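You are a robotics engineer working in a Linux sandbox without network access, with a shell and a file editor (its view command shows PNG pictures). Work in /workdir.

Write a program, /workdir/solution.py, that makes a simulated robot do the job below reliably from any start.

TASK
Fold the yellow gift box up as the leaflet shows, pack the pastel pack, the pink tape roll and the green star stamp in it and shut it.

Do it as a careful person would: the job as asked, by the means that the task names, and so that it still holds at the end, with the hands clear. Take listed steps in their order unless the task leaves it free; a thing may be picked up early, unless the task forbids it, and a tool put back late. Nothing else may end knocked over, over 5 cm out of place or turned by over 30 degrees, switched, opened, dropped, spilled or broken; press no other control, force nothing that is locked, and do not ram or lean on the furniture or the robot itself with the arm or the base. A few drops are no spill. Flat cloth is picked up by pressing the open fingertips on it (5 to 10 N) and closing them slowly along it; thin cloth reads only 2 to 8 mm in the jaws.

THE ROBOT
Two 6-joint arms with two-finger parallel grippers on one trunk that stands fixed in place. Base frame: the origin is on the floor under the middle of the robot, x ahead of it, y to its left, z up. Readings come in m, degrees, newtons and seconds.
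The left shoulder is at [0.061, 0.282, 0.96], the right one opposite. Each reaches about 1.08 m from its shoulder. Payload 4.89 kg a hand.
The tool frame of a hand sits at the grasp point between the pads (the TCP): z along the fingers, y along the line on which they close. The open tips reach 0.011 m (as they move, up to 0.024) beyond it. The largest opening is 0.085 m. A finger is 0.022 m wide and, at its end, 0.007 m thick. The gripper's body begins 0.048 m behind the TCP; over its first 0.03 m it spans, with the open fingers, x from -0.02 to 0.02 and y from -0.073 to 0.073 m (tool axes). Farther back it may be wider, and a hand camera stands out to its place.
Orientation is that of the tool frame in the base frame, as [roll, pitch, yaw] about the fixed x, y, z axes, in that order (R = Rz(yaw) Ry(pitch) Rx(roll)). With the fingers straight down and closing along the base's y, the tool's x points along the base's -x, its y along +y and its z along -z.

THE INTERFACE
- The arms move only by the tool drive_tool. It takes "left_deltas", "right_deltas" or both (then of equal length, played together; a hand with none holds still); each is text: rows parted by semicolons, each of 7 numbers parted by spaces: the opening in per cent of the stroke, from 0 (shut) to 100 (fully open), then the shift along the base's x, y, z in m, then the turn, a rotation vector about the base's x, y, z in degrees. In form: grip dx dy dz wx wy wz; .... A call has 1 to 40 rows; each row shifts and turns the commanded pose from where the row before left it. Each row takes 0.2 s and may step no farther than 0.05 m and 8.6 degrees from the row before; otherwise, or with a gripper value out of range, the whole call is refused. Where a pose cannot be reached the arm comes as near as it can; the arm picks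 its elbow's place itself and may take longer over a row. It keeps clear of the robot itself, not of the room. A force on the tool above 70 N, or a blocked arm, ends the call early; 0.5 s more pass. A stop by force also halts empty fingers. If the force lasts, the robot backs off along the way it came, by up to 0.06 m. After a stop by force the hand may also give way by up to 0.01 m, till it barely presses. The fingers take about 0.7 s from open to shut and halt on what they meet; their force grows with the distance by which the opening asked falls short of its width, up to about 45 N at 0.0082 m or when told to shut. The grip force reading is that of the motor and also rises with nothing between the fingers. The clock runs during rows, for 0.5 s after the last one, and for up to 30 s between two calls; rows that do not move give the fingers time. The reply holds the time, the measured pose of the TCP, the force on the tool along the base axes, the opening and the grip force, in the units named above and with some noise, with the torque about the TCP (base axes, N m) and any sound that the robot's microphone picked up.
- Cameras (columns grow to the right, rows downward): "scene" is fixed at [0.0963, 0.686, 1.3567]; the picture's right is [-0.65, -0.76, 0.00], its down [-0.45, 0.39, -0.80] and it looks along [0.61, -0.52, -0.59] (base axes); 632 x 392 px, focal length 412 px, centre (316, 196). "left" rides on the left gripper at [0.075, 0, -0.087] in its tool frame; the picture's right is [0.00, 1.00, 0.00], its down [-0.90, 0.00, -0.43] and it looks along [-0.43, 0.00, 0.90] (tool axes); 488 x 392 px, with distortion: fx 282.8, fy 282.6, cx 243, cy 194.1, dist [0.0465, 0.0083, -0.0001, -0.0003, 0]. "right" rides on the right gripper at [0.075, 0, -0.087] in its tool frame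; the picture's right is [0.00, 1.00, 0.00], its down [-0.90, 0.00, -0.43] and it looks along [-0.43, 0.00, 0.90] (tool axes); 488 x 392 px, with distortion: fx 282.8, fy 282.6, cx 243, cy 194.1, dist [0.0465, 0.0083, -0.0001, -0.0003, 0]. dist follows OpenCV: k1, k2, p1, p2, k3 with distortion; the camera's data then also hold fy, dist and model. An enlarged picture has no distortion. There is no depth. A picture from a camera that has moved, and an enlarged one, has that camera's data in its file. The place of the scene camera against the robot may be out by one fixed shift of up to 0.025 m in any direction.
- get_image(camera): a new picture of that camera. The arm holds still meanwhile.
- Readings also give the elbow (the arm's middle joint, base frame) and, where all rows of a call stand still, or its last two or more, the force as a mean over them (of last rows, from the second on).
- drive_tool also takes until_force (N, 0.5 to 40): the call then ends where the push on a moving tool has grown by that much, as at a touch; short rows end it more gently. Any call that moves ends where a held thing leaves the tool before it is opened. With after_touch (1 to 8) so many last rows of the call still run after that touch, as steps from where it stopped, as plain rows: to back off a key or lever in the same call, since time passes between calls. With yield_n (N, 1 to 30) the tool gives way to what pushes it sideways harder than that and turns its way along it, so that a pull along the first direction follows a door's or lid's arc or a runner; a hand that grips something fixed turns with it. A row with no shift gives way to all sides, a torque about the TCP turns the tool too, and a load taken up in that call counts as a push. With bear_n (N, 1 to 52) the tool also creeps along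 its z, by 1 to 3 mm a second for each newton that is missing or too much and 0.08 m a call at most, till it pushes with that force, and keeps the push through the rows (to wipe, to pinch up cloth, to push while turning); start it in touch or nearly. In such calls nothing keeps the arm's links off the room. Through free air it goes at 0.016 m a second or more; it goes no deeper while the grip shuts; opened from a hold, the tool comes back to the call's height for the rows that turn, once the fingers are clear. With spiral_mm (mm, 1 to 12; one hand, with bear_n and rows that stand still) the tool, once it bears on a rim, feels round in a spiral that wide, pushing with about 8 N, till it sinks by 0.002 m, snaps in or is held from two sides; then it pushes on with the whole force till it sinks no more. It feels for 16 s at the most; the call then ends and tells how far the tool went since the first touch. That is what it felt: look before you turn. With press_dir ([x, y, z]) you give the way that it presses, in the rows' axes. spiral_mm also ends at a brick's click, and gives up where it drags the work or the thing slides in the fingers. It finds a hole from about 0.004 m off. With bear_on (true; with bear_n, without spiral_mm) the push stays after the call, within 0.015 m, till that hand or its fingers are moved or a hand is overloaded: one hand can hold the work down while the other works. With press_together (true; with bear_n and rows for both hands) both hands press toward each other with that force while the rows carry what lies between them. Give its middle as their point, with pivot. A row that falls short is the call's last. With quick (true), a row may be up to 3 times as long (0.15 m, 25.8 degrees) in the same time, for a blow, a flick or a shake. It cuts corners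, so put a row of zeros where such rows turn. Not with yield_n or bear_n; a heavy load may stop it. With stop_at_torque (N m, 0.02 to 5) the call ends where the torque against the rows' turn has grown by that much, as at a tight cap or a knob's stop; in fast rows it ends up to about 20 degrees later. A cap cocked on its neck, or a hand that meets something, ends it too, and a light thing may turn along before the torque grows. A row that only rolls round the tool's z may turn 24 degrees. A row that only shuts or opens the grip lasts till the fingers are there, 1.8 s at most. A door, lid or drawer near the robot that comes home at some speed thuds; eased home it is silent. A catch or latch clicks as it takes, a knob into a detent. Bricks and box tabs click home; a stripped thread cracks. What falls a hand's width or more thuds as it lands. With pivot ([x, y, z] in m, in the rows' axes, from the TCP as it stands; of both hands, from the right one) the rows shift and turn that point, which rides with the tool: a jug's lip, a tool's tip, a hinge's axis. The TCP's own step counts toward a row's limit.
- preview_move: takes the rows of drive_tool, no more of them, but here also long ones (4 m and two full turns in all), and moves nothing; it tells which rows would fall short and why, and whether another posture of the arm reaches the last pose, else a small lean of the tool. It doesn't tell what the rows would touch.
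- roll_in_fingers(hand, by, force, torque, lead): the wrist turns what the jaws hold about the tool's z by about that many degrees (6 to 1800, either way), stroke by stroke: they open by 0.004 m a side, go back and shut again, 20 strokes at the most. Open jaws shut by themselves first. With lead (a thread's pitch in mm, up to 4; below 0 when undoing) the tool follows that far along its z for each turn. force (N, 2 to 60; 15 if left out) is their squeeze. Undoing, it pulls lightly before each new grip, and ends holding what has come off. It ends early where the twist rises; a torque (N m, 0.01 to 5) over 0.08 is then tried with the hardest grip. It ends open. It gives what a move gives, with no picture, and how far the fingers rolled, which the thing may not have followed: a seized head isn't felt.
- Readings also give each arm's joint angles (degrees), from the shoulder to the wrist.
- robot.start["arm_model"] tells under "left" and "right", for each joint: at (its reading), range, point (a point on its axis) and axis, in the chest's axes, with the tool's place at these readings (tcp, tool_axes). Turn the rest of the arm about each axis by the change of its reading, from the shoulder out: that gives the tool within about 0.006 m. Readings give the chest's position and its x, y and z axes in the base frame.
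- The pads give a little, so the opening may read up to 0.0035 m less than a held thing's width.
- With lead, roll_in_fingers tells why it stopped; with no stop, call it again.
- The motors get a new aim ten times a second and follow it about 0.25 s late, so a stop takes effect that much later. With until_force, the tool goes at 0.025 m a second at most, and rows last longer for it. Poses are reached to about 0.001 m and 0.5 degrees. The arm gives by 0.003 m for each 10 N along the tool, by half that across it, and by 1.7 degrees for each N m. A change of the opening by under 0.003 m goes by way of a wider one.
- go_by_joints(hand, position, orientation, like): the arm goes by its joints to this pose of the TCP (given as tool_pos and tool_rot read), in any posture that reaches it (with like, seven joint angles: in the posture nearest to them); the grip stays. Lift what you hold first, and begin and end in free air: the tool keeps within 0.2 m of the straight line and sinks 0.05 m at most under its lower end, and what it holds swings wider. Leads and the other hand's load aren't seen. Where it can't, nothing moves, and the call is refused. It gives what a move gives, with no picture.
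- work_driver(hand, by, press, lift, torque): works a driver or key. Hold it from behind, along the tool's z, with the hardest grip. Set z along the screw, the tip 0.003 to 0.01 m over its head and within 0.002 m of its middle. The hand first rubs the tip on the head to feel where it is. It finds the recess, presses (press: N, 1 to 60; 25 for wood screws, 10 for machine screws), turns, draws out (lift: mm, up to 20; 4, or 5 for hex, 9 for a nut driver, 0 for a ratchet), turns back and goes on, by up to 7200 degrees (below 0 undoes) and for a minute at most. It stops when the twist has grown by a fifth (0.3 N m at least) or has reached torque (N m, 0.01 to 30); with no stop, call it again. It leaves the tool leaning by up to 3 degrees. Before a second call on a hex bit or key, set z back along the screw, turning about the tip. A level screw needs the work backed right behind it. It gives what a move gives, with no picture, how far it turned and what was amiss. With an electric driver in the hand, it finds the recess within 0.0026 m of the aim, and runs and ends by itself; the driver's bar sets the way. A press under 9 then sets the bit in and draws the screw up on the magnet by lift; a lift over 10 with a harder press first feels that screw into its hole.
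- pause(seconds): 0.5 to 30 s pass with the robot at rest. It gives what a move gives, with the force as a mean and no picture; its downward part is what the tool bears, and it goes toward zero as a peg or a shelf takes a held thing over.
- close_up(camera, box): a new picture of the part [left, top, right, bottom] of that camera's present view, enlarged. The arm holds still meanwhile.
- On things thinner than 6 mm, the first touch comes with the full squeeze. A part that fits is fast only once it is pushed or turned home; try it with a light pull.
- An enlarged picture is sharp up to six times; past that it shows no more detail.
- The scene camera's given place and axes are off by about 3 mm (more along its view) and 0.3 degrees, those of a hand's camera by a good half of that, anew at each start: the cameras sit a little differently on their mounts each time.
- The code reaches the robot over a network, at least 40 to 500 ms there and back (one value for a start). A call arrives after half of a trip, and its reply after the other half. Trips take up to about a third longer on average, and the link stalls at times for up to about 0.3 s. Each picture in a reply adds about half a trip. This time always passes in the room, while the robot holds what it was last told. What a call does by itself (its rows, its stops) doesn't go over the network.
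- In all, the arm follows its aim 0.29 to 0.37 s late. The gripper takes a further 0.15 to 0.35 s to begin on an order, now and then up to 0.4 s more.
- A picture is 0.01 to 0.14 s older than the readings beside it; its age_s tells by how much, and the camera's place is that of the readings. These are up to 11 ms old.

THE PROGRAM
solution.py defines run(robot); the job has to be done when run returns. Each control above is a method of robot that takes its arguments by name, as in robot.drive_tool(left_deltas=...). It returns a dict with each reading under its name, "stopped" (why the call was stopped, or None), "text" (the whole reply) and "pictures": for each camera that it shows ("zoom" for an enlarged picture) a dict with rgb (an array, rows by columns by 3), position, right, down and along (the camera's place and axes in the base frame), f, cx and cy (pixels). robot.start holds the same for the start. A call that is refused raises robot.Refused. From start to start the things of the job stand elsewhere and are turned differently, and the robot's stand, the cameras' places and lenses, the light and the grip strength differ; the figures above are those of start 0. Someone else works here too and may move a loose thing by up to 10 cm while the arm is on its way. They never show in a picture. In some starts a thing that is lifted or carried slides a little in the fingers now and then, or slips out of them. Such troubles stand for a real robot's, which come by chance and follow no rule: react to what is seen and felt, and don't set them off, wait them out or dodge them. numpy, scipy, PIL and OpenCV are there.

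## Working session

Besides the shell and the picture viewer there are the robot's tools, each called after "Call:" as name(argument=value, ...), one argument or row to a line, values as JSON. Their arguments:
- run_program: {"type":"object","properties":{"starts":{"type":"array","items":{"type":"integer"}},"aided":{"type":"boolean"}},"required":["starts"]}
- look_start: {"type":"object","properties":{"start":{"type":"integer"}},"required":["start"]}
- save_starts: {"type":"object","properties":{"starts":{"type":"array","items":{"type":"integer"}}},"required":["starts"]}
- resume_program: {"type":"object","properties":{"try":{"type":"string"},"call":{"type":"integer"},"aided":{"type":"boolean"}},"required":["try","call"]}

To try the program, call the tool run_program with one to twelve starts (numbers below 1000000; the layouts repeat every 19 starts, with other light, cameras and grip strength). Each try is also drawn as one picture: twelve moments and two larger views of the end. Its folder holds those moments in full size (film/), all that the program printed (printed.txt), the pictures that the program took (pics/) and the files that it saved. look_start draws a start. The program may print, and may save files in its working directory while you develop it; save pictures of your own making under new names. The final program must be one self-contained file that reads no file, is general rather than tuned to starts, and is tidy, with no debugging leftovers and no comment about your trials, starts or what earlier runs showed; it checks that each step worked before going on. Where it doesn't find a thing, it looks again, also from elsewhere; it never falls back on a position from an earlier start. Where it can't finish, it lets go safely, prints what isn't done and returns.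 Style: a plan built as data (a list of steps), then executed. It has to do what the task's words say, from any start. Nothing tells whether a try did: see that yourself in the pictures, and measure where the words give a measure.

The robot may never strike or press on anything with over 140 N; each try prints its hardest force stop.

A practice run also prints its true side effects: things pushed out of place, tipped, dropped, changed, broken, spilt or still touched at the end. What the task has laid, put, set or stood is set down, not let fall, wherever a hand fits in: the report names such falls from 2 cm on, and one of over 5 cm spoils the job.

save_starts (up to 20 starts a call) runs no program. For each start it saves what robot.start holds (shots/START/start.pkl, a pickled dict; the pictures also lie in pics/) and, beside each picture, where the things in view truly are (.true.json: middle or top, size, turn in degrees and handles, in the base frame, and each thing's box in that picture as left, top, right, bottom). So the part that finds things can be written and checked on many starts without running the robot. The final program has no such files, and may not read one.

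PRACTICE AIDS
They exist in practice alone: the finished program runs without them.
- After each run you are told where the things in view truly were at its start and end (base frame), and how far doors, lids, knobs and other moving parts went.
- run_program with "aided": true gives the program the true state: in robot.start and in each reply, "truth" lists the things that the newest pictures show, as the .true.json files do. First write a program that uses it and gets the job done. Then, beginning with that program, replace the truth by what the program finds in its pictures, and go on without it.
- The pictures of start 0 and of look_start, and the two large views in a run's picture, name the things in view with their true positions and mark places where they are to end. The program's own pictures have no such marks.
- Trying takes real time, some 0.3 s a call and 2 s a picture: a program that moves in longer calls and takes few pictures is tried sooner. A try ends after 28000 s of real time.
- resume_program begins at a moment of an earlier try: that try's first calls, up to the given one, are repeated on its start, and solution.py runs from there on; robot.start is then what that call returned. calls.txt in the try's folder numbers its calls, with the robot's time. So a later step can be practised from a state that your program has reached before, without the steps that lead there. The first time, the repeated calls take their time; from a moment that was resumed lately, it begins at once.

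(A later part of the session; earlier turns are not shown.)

```bash
cd /workdir; sed -n 640,915p solution.py
```

```text
def apart(one, other):
    """How far the corners of the base panel lie apart in two frames, at the most."""
    return np.linalg.norm((one.origin - other.origin)[:2]) + 140 * abs(sin(one.yaw - other.yaw))


# ---------------------------------------------------------------- folding the tray of the box

NEAR_SIDE_HOLD = Hold("right", (15, -45), vec(-0.45, -0.9, 0))
FAR_SIDE_HOLD = Hold("right", (-20, -45))
FRONT_WALL_HOLD = Hold("right", (-55, -130), vec(-0.4, -0.9, 0), 35)
BACK_HOLD = Hold("left", (0, 65), V)
FLOOR_HOLD = Hold("right", (-10, -20), None, 20)
SIDES = {-1: "near", 1: "far"}


def find_blank(job):
    """Find the flat blank roughly in any picture, then from above."""
    arms, guess = job.arms, Frame((750, 170, 740), 0)
    for place in (None, (620, 200, 1080), (700, 0, 1100), (700, 380, 1100)):
        if place:
            job.move(left=[Way(vec(*place), UPRIGHT, 0)])
        for camera in ("left", "scene"):
            picture = Picture(job.robot.get_image(camera=camera)["pictures"][camera])
            fit = fit_box([picture], search_box(picture, job.angles, guess), job.angles, doubt=(100, 100, 20, 30))
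            if fit.share > 0.6 and fit.matched > 100:
                job.box = fit.frame
                job.move(**{hand: [arms.shifted(hand, gap=0)] for hand in HANDS})
                return
    raise Trouble("the blank is not to be seen")


def measure_blank(job):
    job.hold(NEAR_SIDE_HOLD, 40, U * 7)
    job.calibrate("left", VIEWS["left"], 100)
    job.first_place = job.box


def crank(job, hand, hinge, out, length, rot, to=40, dwell=0):
    """Lift a flat flap: the fingertip presses on its edge and carries it round by friction.

    It ends on the table just outside the edge, which the crease now keeps in the air, or did so before.
    """
    force, spot = 14, (-PAD_HALF_WIDTH * np.sign(out @ rot[:, 0]), 0)
    at = lambda radius, z, step=45: job.box.way(hinge + out * radius + UP * z, rot, spot=spot, step=step)
    arc = lambda radius, angle: at(radius * cos(angle), AXIS + radius * sin(angle))
    radius = length - force * GIVE[0] - 2
    low = -2.5 + 2 * max(0, -out @ U)  # A push away from the robot bends the arm down on the table by itself.
    job.move(**{hand: [job.rise(hand), at(length + 7, CLEAR), at(length + 7, 10)]
                + [at(length + 7, low, 5)] * 2 + [at(radius, low, 3)] * 3})
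    for _ in range(4):
        missing = force - job.felt(hand) @ out
        if missing < 1.5:
            break
        radius -= missing * GIVE[0] + 1
        job.move(**{hand: [at(radius, low, 3)] * 3})
    if job.felt(hand) @ out < force / 2:
        job.move(**{hand: [at(length + 8, 2, 8)]})
        return
    moved = (job.box.from_base(job.arms.tip(hand, spot)) - hinge) @ out - length
    job.box = Frame(job.box.to_base(out * moved), job.box.yaw)
    job.move(**{hand: [arc(radius - moved, angle) for angle in [*sweep(0, to, 300 / length), *[to] * (2 + 5 * dwell)]]})
    job.move(**{hand: [arc(length + 8, to + 2), arc(length + 14, to / 2), at(length + 8, 2)]})


def raise_side(job, side):
    """Raise a side wall and bend it over so far that it springs back to upright."""
    out, length, peak, spot = U * side, 51, 158, (PAD_HALF_WIDTH * side, 0)
    job.hold(FAR_SIDE_HOLD if side > 0 else NEAR_SIDE_HOLD, 40, -7 * out)

    def behind(angle, step=45):
        along, outside = out * cos(angle) + UP * sin(angle), out * sin(angle) - UP * cos(angle)
        point = vec(101.5 * side, 68, AXIS) + outside * AXIS
        if angle < 90:
            point += along * length - UP * 9 - out * np.interp(angle, (35, 80), (6, 0))
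        else:
            point += along * (length - 9)
        return job.box.way(point, UPRIGHT, spot=spot, step=step)

    crank(job, "left", vec(101.5 * side, 25 if side < 0 else 0, 0), out, length, UPRIGHT)
    job.move(left=[job.box.way((160.5 * side, 68, 2), UPRIGHT, spot=spot), behind(11, 5)]
             + [behind(angle) for angle in sweep(11, peak, 8)])
    job.robot.pause(seconds=6)
    back = [behind(angle) for angle in sweep(peak, 79, 8)]
    job.move(left=back + [back[-1]._replace(pos=back[-1].pos + job.box.axes @ out * 8)])
    job.angles.update({SIDES[side] + " front ear": -30, SIDES[side] + " back ear": -30})


def slide_box(job, hand, grip, rot, route):
    """Slide the box, pinched at `grip`, through these frames."""
    job.move(**{hand: [frame.way(grip, rot, job.arms.opening(hand), step=15)._replace(gap=0) for frame in route]})
    job.box = route[-1]


def draw_near(job):
    """Pinch the near side and slide the box square, nearer and to the left, where both hands can get round it."""
    x, y, z = job.first_place.origin
    grip, rot, target = vec(-102, 30, 22), aim(-UP, V), Frame((min(x - 45, 715), max(y + 40, 180), z), 0)
    job.go_to_view("right", *VIEWS["right"][1])
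    job.look()
    job.move(left=[job.box.way(grip + UP * 80, rot, 40), job.box.way(grip, rot, 40, step=25)])
    job.move(left=[job.arms.shifted("left", gap=0)])
    require(1 < job.arms.opening("left") < 6, "the fingers missed the side wall")
    slide_box(job, "left", grip, rot, [Frame(job.box.to_base(V * 25), job.box.yaw), target])
    job.move(left=[job.arms.shifted("left", gap=30)])
    job.move(left=[job.rise("left")])
    job.look()
    require(apart(job.box, target) < 35, "the box did not come along")
    job.calibrate("right", VIEWS["right"], 0.01)


def fold_ear(job, side, end):
    """Swing an ear in round its upright crease. side: -1 near, 1 far; end: -1 front, 1 back."""
    if end > 0:
        hold, rot, peak = FAR_SIDE_HOLD, UPRIGHT, 161
    elif side > 0:
        hold, rot, peak = FRONT_WALL_HOLD, aim(-UP, V), 158
    else:
        toward = job.homeward("right", (-100, -100))
        hold, rot, peak = BACK_HOLD, aim(leaning(toward, 10), toward), 160
    job.hold(hold, 18)
    hand, ways = OTHER[hold.hand], []
    for angle in [-52, *sweep(-52, peak, 14)]:
        along = V * end * cos(angle) - U * side * sin(angle)
        outside = U * side * cos(angle) + V * end * sin(angle)
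        height = np.interp(angle, (-20, 90, 130), (16, 30, 20))
        ways.append(job.against(vec(102.5 * side, 93.5 * end, height) + along * 38, outside, rot))
    above = lambda way: way._replace(pos=way.pos + UP * 60)
    job.move(**{hand: [job.rise(hand, 82), above(ways[0])] + ways + ways[-1:] * 18})
    job.move(**{hand: ways[-2:-8:-1] + [above(ways[-7])]})
    if end < 0:  # Bending the ears leans the side out, so it is pushed upright again.
        at = lambda u, z, step=45: job.against(vec(u * side, -60, z), U * side, rot, step)
        job.move(**{hand: [at(118, 80), at(118, 38)] + [at(99, 38, 5)] * 3 + [at(112, 38, 5), at(112, 80)]})


ACROSS = aim(leaning(-U, 20), -U)
FRONT_GRIP = vec(0, -93, 18)


def pinch_front(job):
    job.move(right=[job.rise("right", 75)] + [job.box.way(FRONT_GRIP + UP * 57, ACROSS, 35)] * 3
             + [job.box.way(FRONT_GRIP, ACROSS, 35, step=20)]
             + [job.box.way(FRONT_GRIP, ACROSS, 12)._replace(gap=0)] * 2)
    job.move(right=[job.arms.shifted("right")])
    require(6 < job.arms.opening("right") < 15, "the fingers missed the front wall")


def release_front(job):
    """Let go of the front wall. The pinch tells more exactly than a picture where the wall stands."""
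    job.box = Frame(job.box.to_base(V * (job.box.from_base(job.arms.tip("right")) - FRONT_GRIP)), job.box.yaw)
    job.move(right=[job.arms.shifted("right", gap=30)] * 3)
    job.arms.settle_if_bent("right")
    job.move(right=[job.rise("right", 80)])


def raise_front(job):
    """Raise the front wall against the ears, and crease its top by pushing the inner wall on over them."""
    job.hold(BACK_HOLD, 38, V * -7)
    crank(job, "right", vec(0, -147.5, 0), -V, 56.5, aim(-UP, -V), to=45, dwell=1)
    job.move(right=[job.box.way((0, v, z), ACROSS, step=step) for v, z, step in (
        (-226, 4, 45), (-208, 4, 6), (-202, 16, 6), (-190, 36, 8), (-165, 64, 12), (-140, 80, 12), (-118, 86, 12))])
    ways = []
    for angle in sweep(0, 112, 8):
        wall = np.interp(angle, (30, 80), (93, 87))
        along, outside = UP * cos(angle) + V * sin(angle), UP * sin(angle) - V * cos(angle)
        hinge = vec(0, -96.5 - 51 * cos(wall), AXIS + 51 * sin(wall) + np.interp(angle, (90, 112), (0, 2.5)))
        ways.append(job.against(hinge + along * 42, outside, turn(U, min(angle / 4, 15)) @ ACROSS))
    job.move(right=ways)
    job.robot.pause(seconds=4)
    job.move(right=[job.arms.shifted("right", job.box.axes @ vec(0, -30, 45), step=15),
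                    job.arms.shifted("right", job.box.axes @ vec(0, -80, 70))])


def roll_inner_wall(job):
    """Roll the inner wall down over the ears between the fingers, and press its tabs into their slots."""
    def straddle(v, z, tilt, gap, step=45):
        return job.box.way((0, v, z), turn(U, tilt) @ ACROSS, gap, (PAD_HALF_WIDTH, -gap / 2), step)

    job.hold(BACK_HOLD, 38, V * -7)
    wall = -98.5
    job.move(right=[straddle(-185, 100, 50, 85)] * 3
             + [straddle(-145, 45, 50, 85, 20), straddle(-135, 36, 50, 85, 10), straddle(wall, 45, 50, 85, 8)])
    job.move(right=[straddle(wall, z, tilt, gap, 4) for z, tilt, gap in (
        (45, 50, 46), (44, 30, 46), (38, 12, 46), (26, 8, 42), (18, 0, 36), (12, -6, 32)) for _ in range(2)])
    for tilt in (-4, *(9, -5) * 6):  # The tabs drag on the floor; rocking the pinch walks them home.
        gap = np.clip(job.arms.opening("right") - 6, 10, 24)
        job.move(right=[straddle(wall + 0.5, 12, tilt, gap, 4)._replace(gap=0)] * 6)
        if tilt < 0 and job.arms.opening("right") < 11.5:
            break
    require(6 < job.arms.opening("right") < 14, "the inner wall did not come down")
    job.move(right=[straddle(wall + 0.5, 11, tilt, 10, 4)._replace(gap=0) for tilt in (-12, -12, -12, -12, -1, -1, -1)])
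    release_front(job)
    at = lambda z, step=45: job.box.way((0, -88.5, z), aim(leaning(-U, 10), -U), step=step)
    job.move(right=[at(75)] * 3 + [at(60)] + [at(43, 3)] * 3 + [at(75)])
    require(job.arms.clicks >= 2, "the tabs did not click home")


def turn_box(job):
    """Pinch the front wall and turn the lid toward the left arm; the pinch stays to hold the box."""
    x, y, z = job.box.origin
    target = Frame((x, min(y, max(job.first_place.origin[1] - 68, 180)), z), 13)
    pinch_front(job)
    job.go_to_view("left", *VIEWS["left"][0])
    slide_box(job, "right", FRONT_GRIP, ACROSS, [Frame(job.box.origin + (target.origin - job.box.origin) * part,
                                                       job.box.yaw + (target.yaw - job.box.yaw) * part)
                                                 for part in sweep(0, 1, 0.125)])
    job.look()
    require(apart(job.box, target) < 35, "the box did not come along")


# ---------------------------------------------------------------- folding the lid

def lid_frame(wall, lid):
    """The lid's hinge, the direction along the lid and the normal of its inner face."""
    slope = wall + lid
    return (vec(0, 96.5 + 51 * cos(wall), AXIS + 51 * sin(wall)),
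            V * cos(slope) + UP * sin(slope), UP * cos(slope) - V * sin(slope))


def from_behind(lean):
    return aim(leaning(V, lean), -U)


def raise_back(job):
    """Tip the box to get a finger under the lid's end, and sweep lid and back wall up. They stay a third up."""
    polar = lambda radius, angle: vec(0, 96.5 + radius * cos(angle), AXIS + radius * sin(angle))
    if job.arms.opening("right") < 6 or job.arms.command["right"].gap:
        pinch_front(job)
    level = job.arms.command["right"]
    edge, tilt = job.box.to_base(vec(0, -98, 0)), turn(job.box.axes @ U, 9)
    job.move(left=[job.box.way((0, 410, 200), from_behind(55)), job.box.way((0, 410, 16), from_behind(55))])
    job.move(right=[Way(edge + tilt @ (level.pos - edge), tilt @ level.rot, 0, 3)])
    job.move(left=[job.box.way((0, 356, 16), from_behind(55), step=15)])
    job.move(right=[level._replace(step=3)])
    ways = [job.box.way(polar(np.interp(angle, (10, 100), (258, 240)), angle),
                        from_behind(np.interp(angle, (40, 100), (55, 35))), step=30) for angle in sweep(4, 104, 7)]
    job.move(left=ways + ways[-1:] * 20)
    job.move(left=ways[:8:-1] + [job.box.way(polar(310, 68), from_behind(40), step=15)])
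    release_front(job)


def fold_wing(job, side):
    """Pinch a wing and roll it in, then squeeze it down on the lid so far that it springs back to upright."""
    job.hold(FLOOR_HOLD, 45)
    hinge, along, inward = lid_frame(32.5, 3.5)

    def at(angle, outward, off, gap, height, tilt=0.15, step=45):
        """The hand along the crease, rolled by `angle`, its fingertips `outward` and `off` the rolled plane."""
        out, normal = U * side * cos(angle) + inward * sin(angle), inward * cos(angle) - U * side * sin(angle)
        point = hinge + U * side * 97 + along * height + out * (outward + tilt * (height - 146)) + normal * off
        return job.box.way(point, aim(-along - tilt * out, -side * out), gap, step=step)

    pinching = lambda angle: at(angle, 26, 0, 3, 148)._replace(gap=0)
    flat = lambda outward, off, gap, height, step=45: at(0, outward, off, gap, height, 0.25, step)
    again = job.angles[SIDES[side] + " wing"] > 45
    if not again:
        job.move(left=[job.rise("left", 230), at(0, 26, 60, 85, 200), at(0, 26, 0, 85, 185)])
        job.move(left=[at(0, 26, 0, 85, 148, step=15), pinching(0)])
        job.move(left=[pinching(0)])
        require(1 < job.arms.opening("left") < 6, "the fingers missed the wing")
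        job.move(left=[pinching(angle) for angle in [*sweep(0, 128, 8), *[128] * 4, *sweep(128, 72, 8)]])
        job.move(left=[at(72, 26, 0, 30, 148)] * 3 + [at(72, 26, 0, 30, 192), flat(50, -5, 50, 192)])
    else:
        job.move(left=[job.rise("left", 230), flat(50, 80, 50, 192), flat(50, -5, 50, 192)])
    job.move(left=[flat(50, -5, 50, 144), flat(-8, -5, 50, 144, 8)])
    for gap in (9, 6, 3, 0):
        job.move(left=[job.arms.shifted("left", gap=gap)] * 3)
        if job.arms.opening("left") < (8.5 if again else 10.5):
            break
    job.robot.pause(seconds=4)
    job.move(left=[job.arms.shifted("left", gap=50)] * 3)
    job.move(left=[flat(-8, 4, 50, 144), flat(50, 4, 50, 144, 15), flat(50, 70, 50, 150)])


def fold_tuck_flap(job):
    """Pinch the tuck flap and bend it over; the lid sinks a little meanwhile."""
```

```bash
cd /workdir; cat mont.py; for n in 112 113 114 115 116 117 118; do echo $n; cat runs/054_start$n/printed.txt; ls runs/054_start$n/pics/*_right.png | tail -1; done; ls runs/054_start113/pics/*.png | tail -25; ls runs/054_start113
```

```text
import sys
from PIL import Image
out=sys.argv[1]; n=int(sys.argv[2]); fs=sys.argv[3:]
ims=[Image.open(f).convert('RGB') for f in fs]
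W=max(i.width for i in ims);H=max(i.height for i in ims)
m=Image.new('RGB',(W*n,H*((len(ims)+n-1)//n)))
for k,i in enumerate(ims): m.paste(i,((k%n)*W,(k//n)*H))
m.save(out)
112
The box is folded, packed and shut.
runs/054_start112/pics/260_right.png
113
Trouble in 'shut the lid': the back wall stands at 103 degrees
Trouble in 'shut the lid': the fingers missed the front wall
Trouble in 'shut the lid': the fingers missed the front wall
Trouble in 'shut the lid': the fingers missed the front wall
Trouble in 'shut the lid': the fingers missed the front wall
Not done: shut the lid
runs/054_start113/pics/251_right.png
114
The box is folded, packed and shut.
runs/054_start114/pics/261_right.png
115
The box is folded, packed and shut.
runs/054_start115/pics/263_right.png
116
Trouble in 'pack the pink tape roll': the fingers missed the pink tape roll
The box is folded, packed and shut.
runs/054_start116/pics/277_right.png
117
The box is folded, packed and shut.
runs/054_start117/pics/259_right.png
118
Trouble in 'pack the pink tape roll': the fingers missed the pink tape roll
The box is folded, packed and shut.
runs/054_start118/pics/272_right.png
runs/054_start113/pics/211_right.png
runs/054_start113/pics/212_left.png
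runs/054_start113/pics/213_left.png
runs/054_start113/pics/215_right.png
runs/054_start113/pics/217_right.png
runs/054_start113/pics/224_left.png
runs/054_start113/pics/231_right.png
runs/054_start113/pics/232_left.png
runs/054_start113/pics/233_left.png
runs/054_start113/pics/235_right.png
runs/054_start113/pics/237_right.png
runs/054_start113/pics/244_left.png
runs/054_start113/pics/251_right.png
runs/054_start113/pics/252_left.png
runs/054_start113/pics/253_left.png
runs/054_start113/pics/273_left.png
runs/054_start113/pics/281_left.png
runs/054_start113/pics/283_left.png
runs/054_start113/pics/296_left.png
runs/054_start113/pics/298_left.png
runs/054_start113/pics/311_left.png
runs/054_start113/pics/313_left.png
runs/054_start113/pics/326_left.png
runs/054_start113/pics/328_left.png
runs/054_start113/pics/341_left.png
calls.txt
film
film.png
pics
printed.txt
solution.py
```

```bash
cd /workdir; fs=""; for n in 112 113 114 115 116 117 118; do fs="$fs $(ls runs/054_start$n/pics/*_right.png | tail -1)"; done; python3 mont.py tmp/m1.png 4 $fs; python3 mont.py tmp/m2.png 3 runs/054_start113/pics/{253,273,281,283,296,341}_left.png
```

```text
(no output)
```

View /workdir/tmp/m1.png

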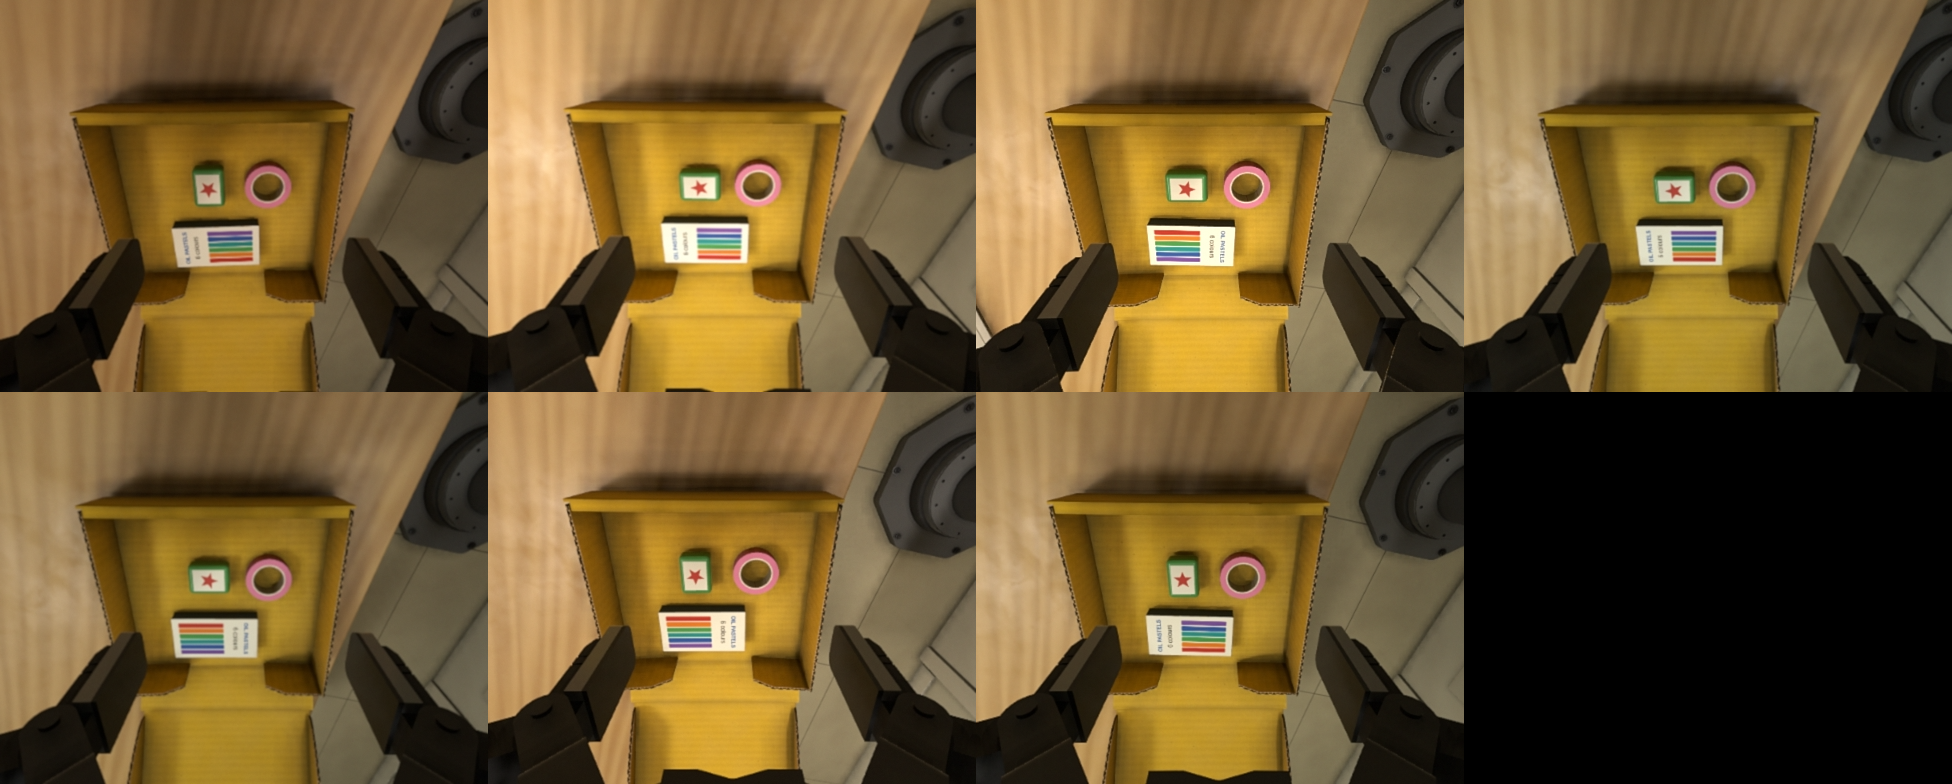

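View /workdir/tmp/m2.png

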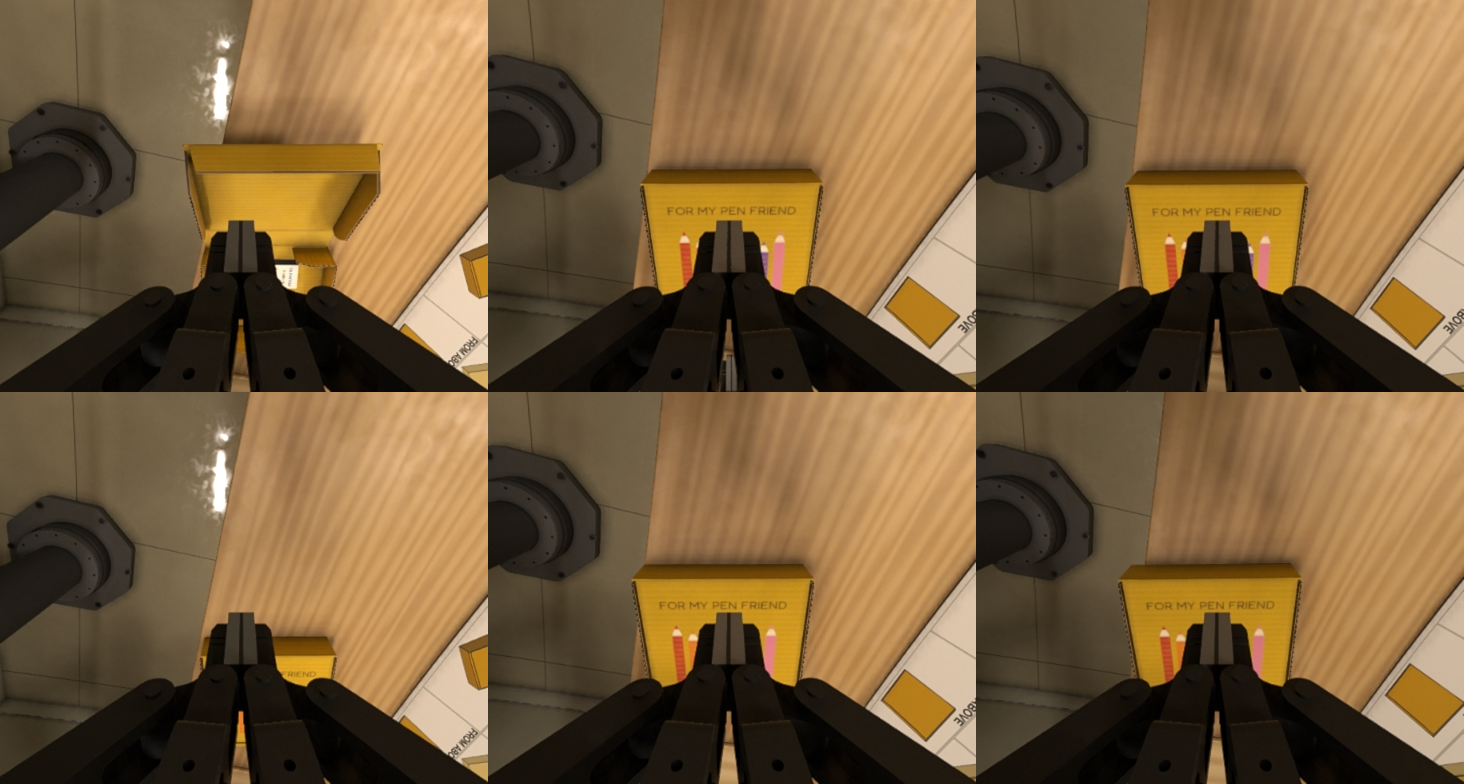

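```bash
cd /workdir; cat b.py; cat dev.py; cat vt.py; cat lk.py; cat last.sh; sed -n 250,285p runs/054_start113/calls.txt | cut -c1-200
```

```text
"""b.py first-last [run_no] [extra.py] [once] -> solution.py (dev);  b.py final -> clean solution.py"""
import sys,glob,json,py_compile
src=''.join(open(f).read() for f in sorted(glob.glob('src/*.py')))
if sys.argv[1]!='final':
    src+=open('dev.py').read(); a,b=map(int,sys.argv[1].split('-')); st,n0=None,0
    for x in sys.argv[2:]:
        if x.endswith('.py'): src+='\n'+open(x).read()
        elif x!='once':
            d=glob.glob('runs/%03d_*%s'%(int(x.split(':')[0]),'start'+x.split(':')[1] if ':' in x else ''))[0]; st=json.load(open(d+'/states.json'))[str(a)]; n0=st['n']; print('resume',d[5:],n0)
    src+=f'\ndef run(robot): devrun(robot,{a},{b},{st},{n0},{"once" not in sys.argv})\n'
open('solution.py','w').write(src); py_compile.compile('solution.py',doraise=True)


import time, json, pickle, base64
np.set_printoptions(precision=1, suppress=True, linewidth=170)
_print=print; SUMS=[]
def print(*a):
    t=' '.join(str(x) for x in a); open('log.txt','a').write(t+'\n')
    if t.startswith('Trouble'): SUMS.append(t[11:95].replace('the ',''))
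    if t.startswith(('SUMMARY','Traceback')) or 'Error' in t: _print(t)
def sq(*a): return ' '.join(' '.join(str(x) for x in a).split()).replace('[ ','[').replace(' ]',']').replace('. ',' ').replace('.]',']')
class Spy:
    def __init__(s, robot): s.r=robot; s.start=robot.start; s.Refused=robot.Refused; s.job=None; s.n=0; s.t0=time.time(); s.T={}; s.log=[]; s.t=0
    def __getattr__(s, name):
        def call(**kw):
            r=getattr(s.r,name)(**kw); s.n+=1; s.t=r.get('t',s.t)
            if name=='get_image':
                s.T={t['name']:t for t in r.get('truth') or []}; j=s.job
                s.log.append(dict(n=s.n,cam=kw['camera'],T=s.T,angles=dict(j.angles),box=j.box and [*j.box.origin,j.box.yaw],mount=list(j.mounts.get(kw['camera'],np.zeros(6))),step=s.step))
                json.dump(s.log,open('looks.json','w'),default=float)
            if name=='drive_tool' and s.job.box is not None:
                big=any(np.linalg.norm(r[h+'_contact_force'])>2.5 for h in HANDS if h+'_deltas' in kw)
                a=s.job.arms; a.reading=r; b=s.job.box; out=' #%d t%.0f'%(s.n,r['t'])
                for h in HANDS:
                    if h+'_deltas' in kw or np.linalg.norm(a.force(h))>60:
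                        out+=' %s%s F%s w%.1f'%(h[0],b.from_base(a.tip(h)),np.round(a.force(h)@b.axes),a.opening(h))
                extra=[l[:200] if 'as much as was asked' not in l else 'TOUCH' for l in r['text'].split('\n') if not l.startswith(('left_','right_','t:','chest','left joints','right joints','stops so far'))]
                for h in HANDS:
                    if h+'_deltas' in kw and not big and not r['stopped']:
                        d=np.linalg.norm(a.pose(h)[0]-a.command[h].pos); w=np.linalg.norm(rotvec(a.pose(h)[1]@a.command[h].rot.T))
                        if d>9 or w>2: extra.append('LAG %s %.1f %.1f'%(h[0],d,w))
                if big or extra or 'until_force' in kw or (a.opening('left')>a.command['left'].gap+1.5 and 'left_deltas' in kw) or (a.opening('right')>a.command['right'].gap+1.5 and 'right_deltas' in kw): print(sq(out,*extra))
            return r
        return call
SEEN={}
TN=lambda n:n[16:].replace('left','near').replace('right','far').replace('lid wing','wing').replace('lid front flap','tuck flap')
SHORT=lambda n:''.join(w[0] for w in n.split())+('g' if 'wing' in n else '')
def truth_box(T):
    b=T.get('yellow gift box')
    if not b: return None
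    c=np.array(b['centre'])*1e3; yaw=b['yaw']
    ax=[np.array(t['pivot'])*1e3 for n,t in T.items() if n.endswith('box back wall') or n.endswith('box front wall')]
    if len(ax)==2:
        d=ax[0]-ax[1]; y2=(np.degrees(np.arctan2(-d[0],d[1]))+90)%180-90; yaw=np.clip(y2,yaw-.5,yaw+.5)
    return Frame((c[0],c[1],740),yaw)
def report(job,say,creases=()):
    T=job.robot.T; f=truth_box(T)
    print(sq('  >',say,'#%d'%job.robot.n,'' if f is None else 'err%s %+.1f'%(f.from_base(job.box.origin),job.box.yaw-f.yaw),*['%s~%.0f'%(SHORT(n),job.angles[n]) for n in creases],'|',
        ' '.join('%s=%.0f'%(SHORT(TN(n)),t['now']) for n,t in sorted(T.items()) if 'now' in t and (TN(n) in creases or abs(t['now']-SEEN.get(n,0))>1.5) and not SEEN.update({n:t['now']}))))
def instrument():
    global fit_box,see_things
    _look,_cal,_fit,_see=Job.look,Job.calibrate,fit_box,see_things; F=[]
    def fit(*a,**k): F.append(_fit(*a,**k)); return F[-1]
    def look(job,hand='left',creases=(),views=None):
        F.clear(); b=job.box
        try: _look(job,hand,creases,views)
        finally: report(job,'look %s moved%.1f '%(hand[0],apart(b,job.box))+' '.join(dict.fromkeys('%d/%.2f'%(f.matched,f.share) for f in F)),creases)
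    def cal(job,h,*a): _cal(job,h,*a); report(job,'cal %s %s %.2f'%(job.mounts[h][:3],np.round(job.mounts[h][3:],2).tolist(),F[-1].share))
    def see(job,w):
        old=dict(job.things); r=_see(job,w); T=job.robot.T; out=[]
        for n,s in job.things.items():
            if s is not old.get(n):
                t=T.get(n); out.append('%s %.2f%s'%(n.split()[-1],s.score,'' if s.size in [t.size for t in THINGS] else ' SIDE')+(sq('',np.round(s.frame.origin[:2]-np.array(t['centre'][:2])*1e3),'%+.0f'%((s.frame.yaw-t['yaw'])%180-90)*('tape' not in n)) if t else sq('',np.round(s.frame.origin[:2]))))
        print('  > see #%d'%job.robot.n,r,'; '.join(out)); return r
    Job.look,Job.calibrate,fit_box,see_things=look,cal,fit,see
def drystubs(robot):
    global require,see_things
    T={t['name']:t for t in robot.start['truth']}
    class Big:
        def __matmul__(s,o): return 99
        def __lt__(s,o): return False
        def __getitem__(s,o): return 99
    def look(job,hand='left',creases=(),views=None): job.go_to_view(hand,*(views or VIEWS[hand])[0])
    def cal(job,h,views,d):
        for v in views: job.go_to_view(h,*v)
        if h=='left': job.box=truth_box(T)
    def see(job,w):
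        for t in THINGS:
            if t.name not in job.things and t.name in T: job.things[t.name]=Sighting(Frame((*(np.array(T[t.name]['centre'][:2])*1e3),745),T[t.name]['yaw']+90),t.size,1)
        return True
    require=lambda *a:None; see_things=see; Job.felt=lambda *a:Big(); Job.firm=lambda *a:None; Job.look=look; Job.calibrate=cal
    def fb(job): job.box=truth_box(T); job.move(**{h:[job.arms.shifted(h,gap=0)] for h in HANDS})
    PLAN[0]=PLAN[0]._replace(action=fb)
def state(job):
    fr=lambda v:v and [list(map(float,v.origin)),v.yaw]
    return dict(cmd={h:[np.round(c.pos,2).tolist(),np.round(rotvec(c.rot),3).tolist(),round(float(c.gap),1)] for h,c in job.arms.command.items()},
        box=fr(job.box),first=fr(job.first_place),angles={k:float(v) for k,v in job.angles.items()},mount=job.mounts['left'].tolist(),mountr=job.mounts['right'].tolist(),clicks=job.arms.clicks,
        holding={h:[k for k,v in globals().items() if v is o and k.endswith('HOLD')][0] for h,o in job.holding.items()},things={k:[fr(s.frame),s.size] for k,s in job.things.items()})
def devrun(robot,first,last,st=None,n0=0,retry=True):
    dry=getattr(robot,'is_dry',0) is True
    if dry: drystubs(robot); spy=robot; robot.n=0
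    else: spy=Spy(robot); spy.n=n0; instrument()
    job=Job(spy); spy.job=job
    if st:
        for h,(p,r,g) in st['cmd'].items(): job.arms.command[h]=Way(np.array(p),Rotation.from_rotvec(np.radians(r)).as_matrix(),g)
        job.box=Frame(*st['box']); job.first_place=st['first'] and Frame(*st['first']); job.angles=st['angles']; job.mounts={'left':np.array(st['mount']),'right':np.array(st.get('mountr',[0.]*6))}; job.arms.clicks=st.get('clicks',0)
        job.holding={h:globals()[k] for h,k in st['holding'].items()}; job.things={k:Sighting(Frame(*f),tuple(s),1) for k,(f,s) in st['things'].items()}
    S={}; i=first; tr=Counter()
    while i<min(last+1,len(PLAN)):
        step=PLAN[i]; spy.step=i; S.setdefault(i,dict(n=spy.n,**state(job)))
        if dry: robot.stage='%d %s'%(i,step.name.replace('the ','')[:16])
        else: print('== %d %s #%d t%.0f'%(i,step.name,spy.n,spy.t)); json.dump(S,open('states.json','w'))
        if not retry: job.let_go=lambda:None
        try: ok=carry_out(job,step)
        except Exception:
            import traceback; print(traceback.format_exc()[-700:]); break
        if ok: i+=1; continue
        tr[i]+=1
        if not retry or tr[i]==min(TRIES,3+(15<i<19)*2): SUMS.append('GAVE UP'); break
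        i-=step.back
    else: S[i]=dict(n=spy.n,**state(job))
    if not dry:
        json.dump(S,open('states.json','w'))
        if i==len(PLAN): spy.pause(seconds=20); spy.get_image(camera='scene'); report(job,'end',('lid','back wall'))
        print('SUMMARY t%.0f rt%.0f'%(spy.t,time.time()-spy.t0),SUMS)
import glob,json,time,pickle
exec(''.join(open(f).read() for f in sorted(glob.glob('/workdir/src/[abc]_*.py'))))
np.set_printoptions(precision=1,suppress=True,linewidth=200)
def loadpic(fn):
    c=json.load(open(fn.replace('.png','.json'))); c['rgb']=cv2.imread(fn)[:,:,::-1].copy(); return c
def truth(n):
    return {t['name']:t for c in ('scene','left','right') for t in json.load(open(f'/workdir/shots/{n}/pics/000_{c}.true.json'))['things']}
def tframe(n):
    T=truth(n); b=T['yellow gift box']
    P=np.array([(np.array(T['yellow gift box '+k]['pivot'])[:2]*1e3) for k in ('front wall','lid','back wall','inner wall','wall top') if 'yellow gift box '+k in T])
    d=np.linalg.svd(P-P.mean(0))[2][0]; y=(np.degrees(np.arctan2(-d[0],d[1]))+90)%180-90
    return Frame((b['centre'][0]*1e3,b['centre'][1]*1e3,740),np.clip(y,b['yaw']-.5,b['yaw']+.5))
def draw(p,fr,ang,k=2):
    im=cv2.resize(p.rgb[:,:,::-1],None,fx=k,fy=k,interpolation=cv2.INTER_CUBIC)
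    for part in folded(ang).values():
        px=(p.project(fr.to_base(part))+.5)*k-.5
        cv2.polylines(im,[cv2.convexHull(np.round(np.clip(px,-9999,9999)*8).astype(np.int32))],True,(255,0,0),1,cv2.LINE_AA,3)
    r=trace_rim(p,fr,ang,4)
    for q in r.pixel: cv2.circle(im,tuple(np.round(((q+.5)*k-.5)*8).astype(int)),12,(0,0,255),-1,cv2.LINE_AA,3)
    return im
"""helpers over logged looks: looks(run) -> list of dict(n,cam,T,angles,box,mount,step,fn)"""
from vt import *
import os
TN=lambda n:n[16:].replace('left','near').replace('right','far').replace('lid wing','wing').replace('lid front flap','tuck flap').replace('lid flap','tuck flap')
def rundir(r):
    r=str(r); a,*b=r.split(':'); return glob.glob('/workdir/runs/%03d_start%s'%(int(a),b[0] if b else '*'))[0]
def looks(r):
    d=rundir(r); L=json.load(open(d+'/looks.json')); fs=sorted(glob.glob(d+'/pics/*.png')); fs=fs[len(fs)-len(L):]
    for l,f in zip(L,fs): l['fn']=f; assert l['cam'] in f,(l['cam'],f)
    return L
def tbox(T):
    b=T.get('yellow gift box')
    if not b: return None
    c=np.array(b['centre'])*1e3; yaw=b['yaw']
    ax=[np.array(t['pivot'])*1e3 for n,t in T.items() if n.endswith('box back wall') or n.endswith('box front wall')]
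    if len(ax)==2:
        d=ax[0]-ax[1]; y2=(np.degrees(np.arctan2(-d[0],d[1]))+90)%180-90; yaw=np.clip(y2,yaw-.5,yaw+.5)
    return Frame((c[0],c[1],740),yaw)
def tangles(l): return {**l['angles'],**{TN(n):t['now'] for n,t in l['T'].items() if 'now' in t and n.startswith('yellow gift')}}
def pic(l): return Picture(loadpic(l['fn']),np.array(l['mount']))
def show(specs,out='tmp/m.png',cols=3,k=1,true=True):
    ims=[]
    for r,n in specs:
        l=min(looks(r),key=lambda l:abs(l['n']-n)); f=tbox(l['T'])
        im=draw(pic(l),f,tangles(l),k) if f and true else cv2.resize(pic(l).rgb[:,:,::-1],None,fx=k,fy=k)
        cv2.putText(im,'%s #%d'%(r,l['n']),(4,14),0,.5,(255,255,255),1); ims.append(im)
    while len(ims)%cols: ims.append(ims[0]*0)
    cv2.imwrite(out,np.vstack([np.hstack(ims[i:i+cols]) for i in range(0,len(ims),cols)]))
#!/bin/bash
# last.sh run[:start] first-last [regex]
r=${1%%:*}; st=${1#*:}; [ "$st" = "$1" ] && st='*'
d=$(ls -d /workdir/runs/$(printf %03d $r)_start$st | tail -1); a=${2%-*}; b=${2#*-}
awk -v a=$a -v b=$b '/^== /{s=$2} s>=a&&s<=b' $d/log.txt | cut -c1-170 | grep -E "${3:-.}"
250 604.2 s drive_tool
251 605.6 s drive_tool
252 609.5 s drive_tool
253 609.5 s get_image
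254 612.0 s drive_tool
255 612.1 s get_image
256 616.8 s drive_tool
257 619.2 s drive_tool
258 620.0 s drive_tool
259 621.5 s drive_tool
260 623.1 s drive_tool
261 624.6 s drive_tool
262 625.6 s drive_tool
263 631.8 s drive_tool
264 634.1 s drive_tool
265 635.5 s drive_tool
266 639.4 s drive_tool
267 639.4 s get_image
268 642.0 s drive_tool
269 642.1 s get_image
270 646.2 s drive_tool
271 649.2 s drive_tool
272 650.1 s drive_tool
273 651.5 s drive_tool
274 653.0 s drive_tool
275 654.4 s drive_tool
276 655.4 s drive_tool
277 657.7 s drive_tool
278 659.1 s drive_tool
279 660.6 s drive_tool
280 664.4 s drive_tool
281 664.5 s get_image
282 667.1 s drive_tool
283 667.1 s get_image
284 672.0 s drive_tool
285 675.1 s drive_tool
```

```bash
cd /workdir; grep -n "" runs/054_start116/calls.txt | sed -n 212,250p | cut -c1-260; ls runs/054_start116/pics/*.png | tail -22
```

```text
212:212 520.9 s drive_tool
213:213 524.6 s drive_tool
214:214 526.1 s drive_tool
215:215 527.7 s drive_tool
216:216 531.0 s drive_tool
217:217 531.1 s get_image
218:218 532.2 s get_image
219:219 532.7 s get_image
220:220 536.7 s drive_tool
221:221 536.8 s get_image
222:222 539.4 s drive_tool
223:223 539.5 s get_image
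224:224 541.5 s drive_tool
225:225 543.7 s drive_tool
226:226 544.8 s drive_tool
227:227 546.4 s drive_tool
228:228 549.0 s drive_tool
229:229 549.1 s get_image
230:230 550.4 s drive_tool
231:231 552.8 s drive_tool
232:232 556.4 s drive_tool
233:233 558.6 s drive_tool
234:234 560.1 s drive_tool
235:235 563.5 s drive_tool
236:236 563.6 s get_image
237:237 564.9 s get_image
238:238 565.2 s get_image
239:239 569.0 s drive_tool
240:240 573.7 s drive_tool
241:241 574.7 s drive_tool
242:242 576.4 s drive_tool
243:243 577.5 s drive_tool
244:244 583.1 s drive_tool
245:245 585.8 s drive_tool
246:246 592.8 s drive_tool
247:247 596.1 s drive_tool
248:248 597.4 s drive_tool
249:249 598.8 s drive_tool
250:250 600.4 s drive_tool
runs/054_start116/pics/201_right.png
runs/054_start116/pics/203_right.png
runs/054_start116/pics/210_left.png
runs/054_start116/pics/218_right.png
runs/054_start116/pics/219_left.png
runs/054_start116/pics/220_left.png
runs/054_start116/pics/222_right.png
runs/054_start116/pics/224_right.png
runs/054_start116/pics/238_left.png
runs/054_start116/pics/240_right.png
runs/054_start116/pics/242_right.png
runs/054_start116/pics/249_left.png
runs/054_start116/pics/257_right.png
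runs/054_start116/pics/258_left.png
runs/054_start116/pics/259_left.png
runs/054_start116/pics/261_right.png
runs/054_start116/pics/263_right.png
runs/054_start116/pics/269_left.png
runs/054_start116/pics/277_right.png
runs/054_start116/pics/278_left.png
runs/054_start116/pics/279_left.png
runs/054_start116/pics/298_left.png
```

```bash
cd /workdir; python3 mont.py tmp/m1.png 4 runs/054_start116/pics/{222,224,240,242}_right.png $(ls runs/054_start118/pics/*_right.png | tail -8 | head -4); ls runs/054_start118/pics/*_right.png | tail -8; cat runs/054_start116/pics/224_right.json
```

```text
runs/054_start118/pics/218_right.png
runs/054_start118/pics/220_right.png
runs/054_start118/pics/236_right.png
runs/054_start118/pics/238_right.png
runs/054_start118/pics/252_right.png
runs/054_start118/pics/256_right.png
runs/054_start118/pics/258_right.png
runs/054_start118/pics/272_right.png
{"position": [0.6939, -0.1159, 0.9019], "right": [-0.498, 0.8672, 0.0008], "down": [0.5854, 0.3355, 0.7381], "along": [0.6398, 0.368, -0.6748], "f": 282.8, "cx": 243.0, "cy": 194.1, "fy": 282.6, "dist": [0.0465, 0.0083, -0.0001, -0.0003, 0], "model": "radial", "age_s": 0.048}
```

View /workdir/tmp/m1.png

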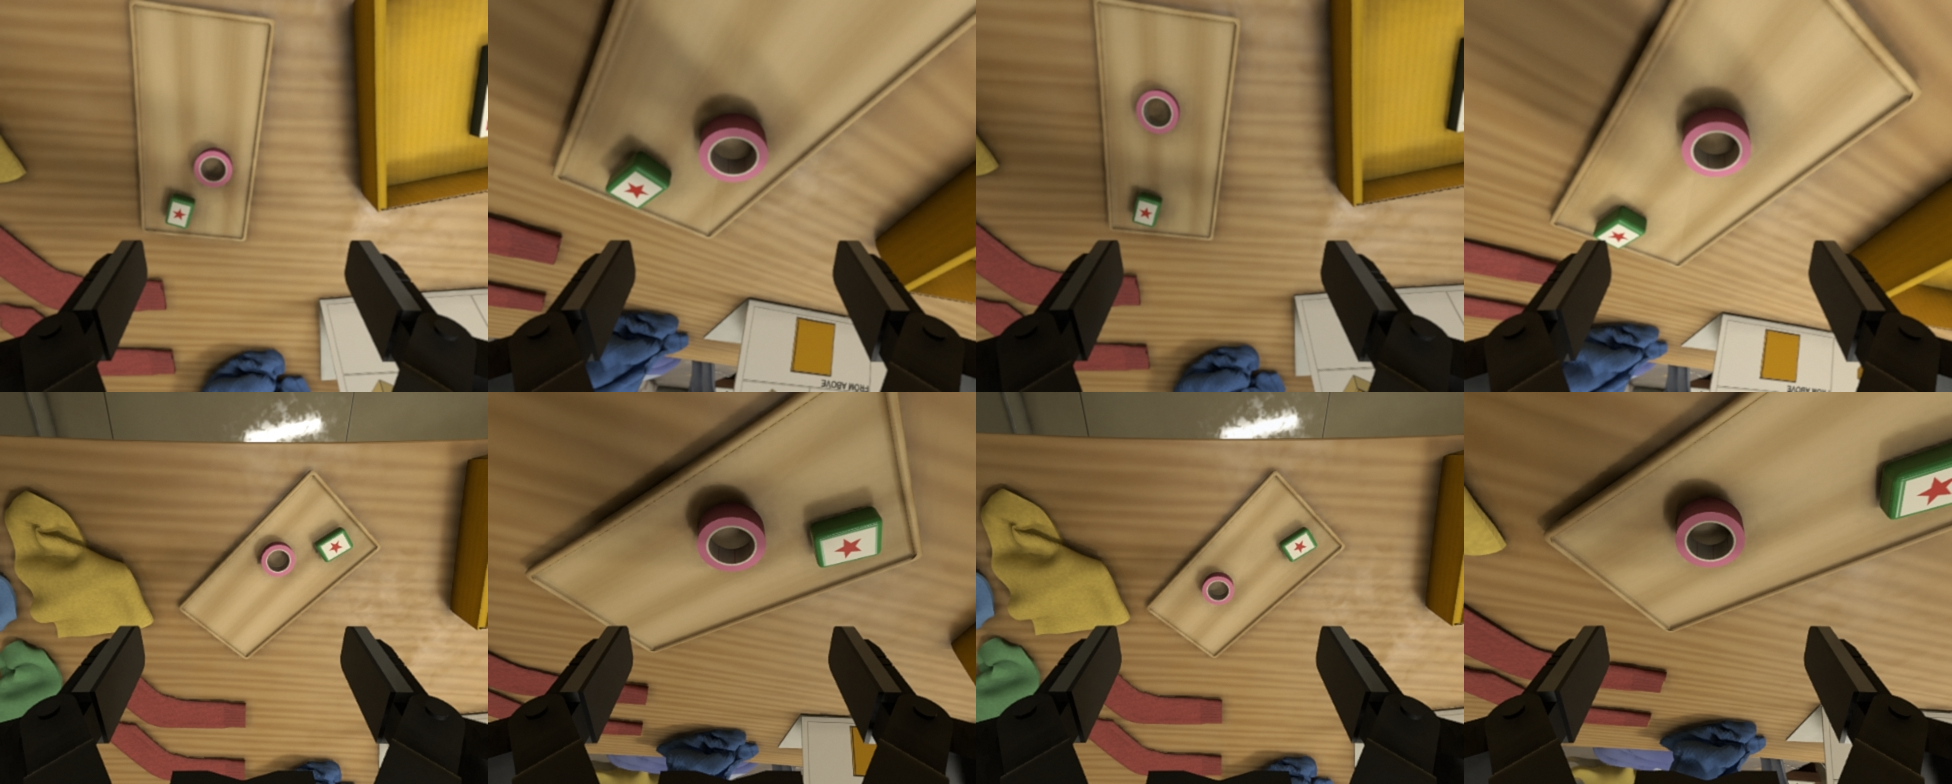

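```bash
cd /workdir; d=runs/054_start116; paste <(grep get_image $d/calls.txt) <(ls $d/pics/*.png | grep -v 000_ | xargs -n1 basename) | tail -20; sed -n 196,222p $d/calls.txt; ls $d/film
```

```text
173 463.0 s get_image	210_left.png
180 475.6 s get_image	218_right.png
181 476.6 s get_image	219_left.png
182 476.9 s get_image	220_left.png
184 479.2 s get_image	222_right.png
186 481.7 s get_image	224_right.png
199 501.4 s get_image	238_left.png
201 503.6 s get_image	240_right.png
203 506.2 s get_image	242_right.png
210 517.0 s get_image	249_left.png
217 531.1 s get_image	257_right.png
218 532.2 s get_image	258_left.png
219 532.7 s get_image	259_left.png
221 536.8 s get_image	261_right.png
223 539.5 s get_image	263_right.png
229 549.1 s get_image	269_left.png
236 563.6 s get_image	277_right.png
237 564.9 s get_image	278_left.png
238 565.2 s get_image	279_left.png
256 615.1 s get_image	298_left.png
196 497.1 s drive_tool
197 499.6 s drive_tool
198 501.3 s drive_tool
199 501.4 s get_image
200 503.5 s drive_tool
201 503.6 s get_image
202 506.1 s drive_tool
203 506.2 s get_image
204 508.4 s drive_tool
205 510.6 s drive_tool
206 511.7 s drive_tool
207 512.8 s drive_tool
208 515.0 s drive_tool
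209 516.9 s drive_tool
210 517.0 s get_image
211 518.5 s drive_tool
212 520.9 s drive_tool
213 524.6 s drive_tool
214 526.1 s drive_tool
215 527.7 s drive_tool
216 531.0 s drive_tool
217 531.1 s get_image
218 532.2 s get_image
219 532.7 s get_image
220 536.7 s drive_tool
221 536.8 s get_image
222 539.4 s drive_tool
00_0s.png
01_32s.png
02_63s.png
03_86s.png
04_118s.png
05_157s.png
06_196s.png
07_253s.png
08_321s.png
09_401s.png
10_500s.png
11_615s.png
```

```bash
cd /workdir; sed -n 184,200p runs/054_start116/calls.txt; grep -l "missed the pink\|missed pink" runs/0[45]*/log.txt runs/0[45]*/printed.txt 2>/dev/null; grep -h "Trouble" runs/04[5-9]*/log.txt runs/05*/log.txt 2>/dev/null | sort | uniq -c | sort -rn | head -30
```

```text
184 479.2 s get_image
185 481.6 s drive_tool
186 481.7 s get_image
187 484.0 s drive_tool
188 486.0 s drive_tool
189 487.1 s drive_tool
190 488.7 s drive_tool
191 490.2 s drive_tool
192 491.7 s drive_tool
193 493.3 s drive_tool
194 494.9 s drive_tool
195 495.9 s drive_tool
196 497.1 s drive_tool
197 499.6 s drive_tool
198 501.3 s drive_tool
199 501.4 s get_image
200 503.5 s drive_tool
runs/053_start101/printed.txt
runs/053_start106/printed.txt
runs/054_start116/printed.txt
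runs/054_start118/printed.txt
      6 Trouble in 'shut the lid': the lid did not go down
      5 Trouble in 'shut the lid': the tuck flap caught on the front wall
      3 Trouble in 'shut the lid': a wing caught on a side wall
      2 Trouble in 'roll the inner wall over': a hand fell short of its pose
      2 Trouble in 'fold the near wing in': the box is not to be seen
      2 Trouble in 'fold the near wing in': a hand fell short of its pose
      1 Trouble in 'shut the lid': the box is not to be seen
      1 Trouble in 'shut the lid': a hand fell short of its pose
      1 Trouble in 'roll the inner wall over': the inner wall did not come down
      1 Trouble in 'raise the near side': stopped in row 26 (left hand): the force on the tool passed its limit at 70 N (the readings are from after the stop); the commanded pose is now the measured one
      1 Trouble in 'raise the front wall': stopped in row 14 (left hand): the force on the tool passed its limit at 76 N (the readings are from after the stop); the commanded pose is now the measured one
      1 Trouble in 'raise the front wall': stopped in row 13 (left hand): the force on the tool passed its limit at 81 N (the readings are from after the stop); the commanded pose is now the measured one
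      1 Trouble in 'pack the pastel pack': the pastel pack slipped out of the fingers
      1 Trouble in 'fold the near wing in': the near wing stands at 75 degrees
      1 Trouble in 'fold the near wing in': the near wing stands at 58 degrees
      1 Trouble in 'fold the far wing in': the far wing stands at 67 degrees
      1 Trouble in 'fold the far wing in': the far wing stands at 66 degrees
      1 Trouble in 'draw the box near': the views of the box do not agree
```

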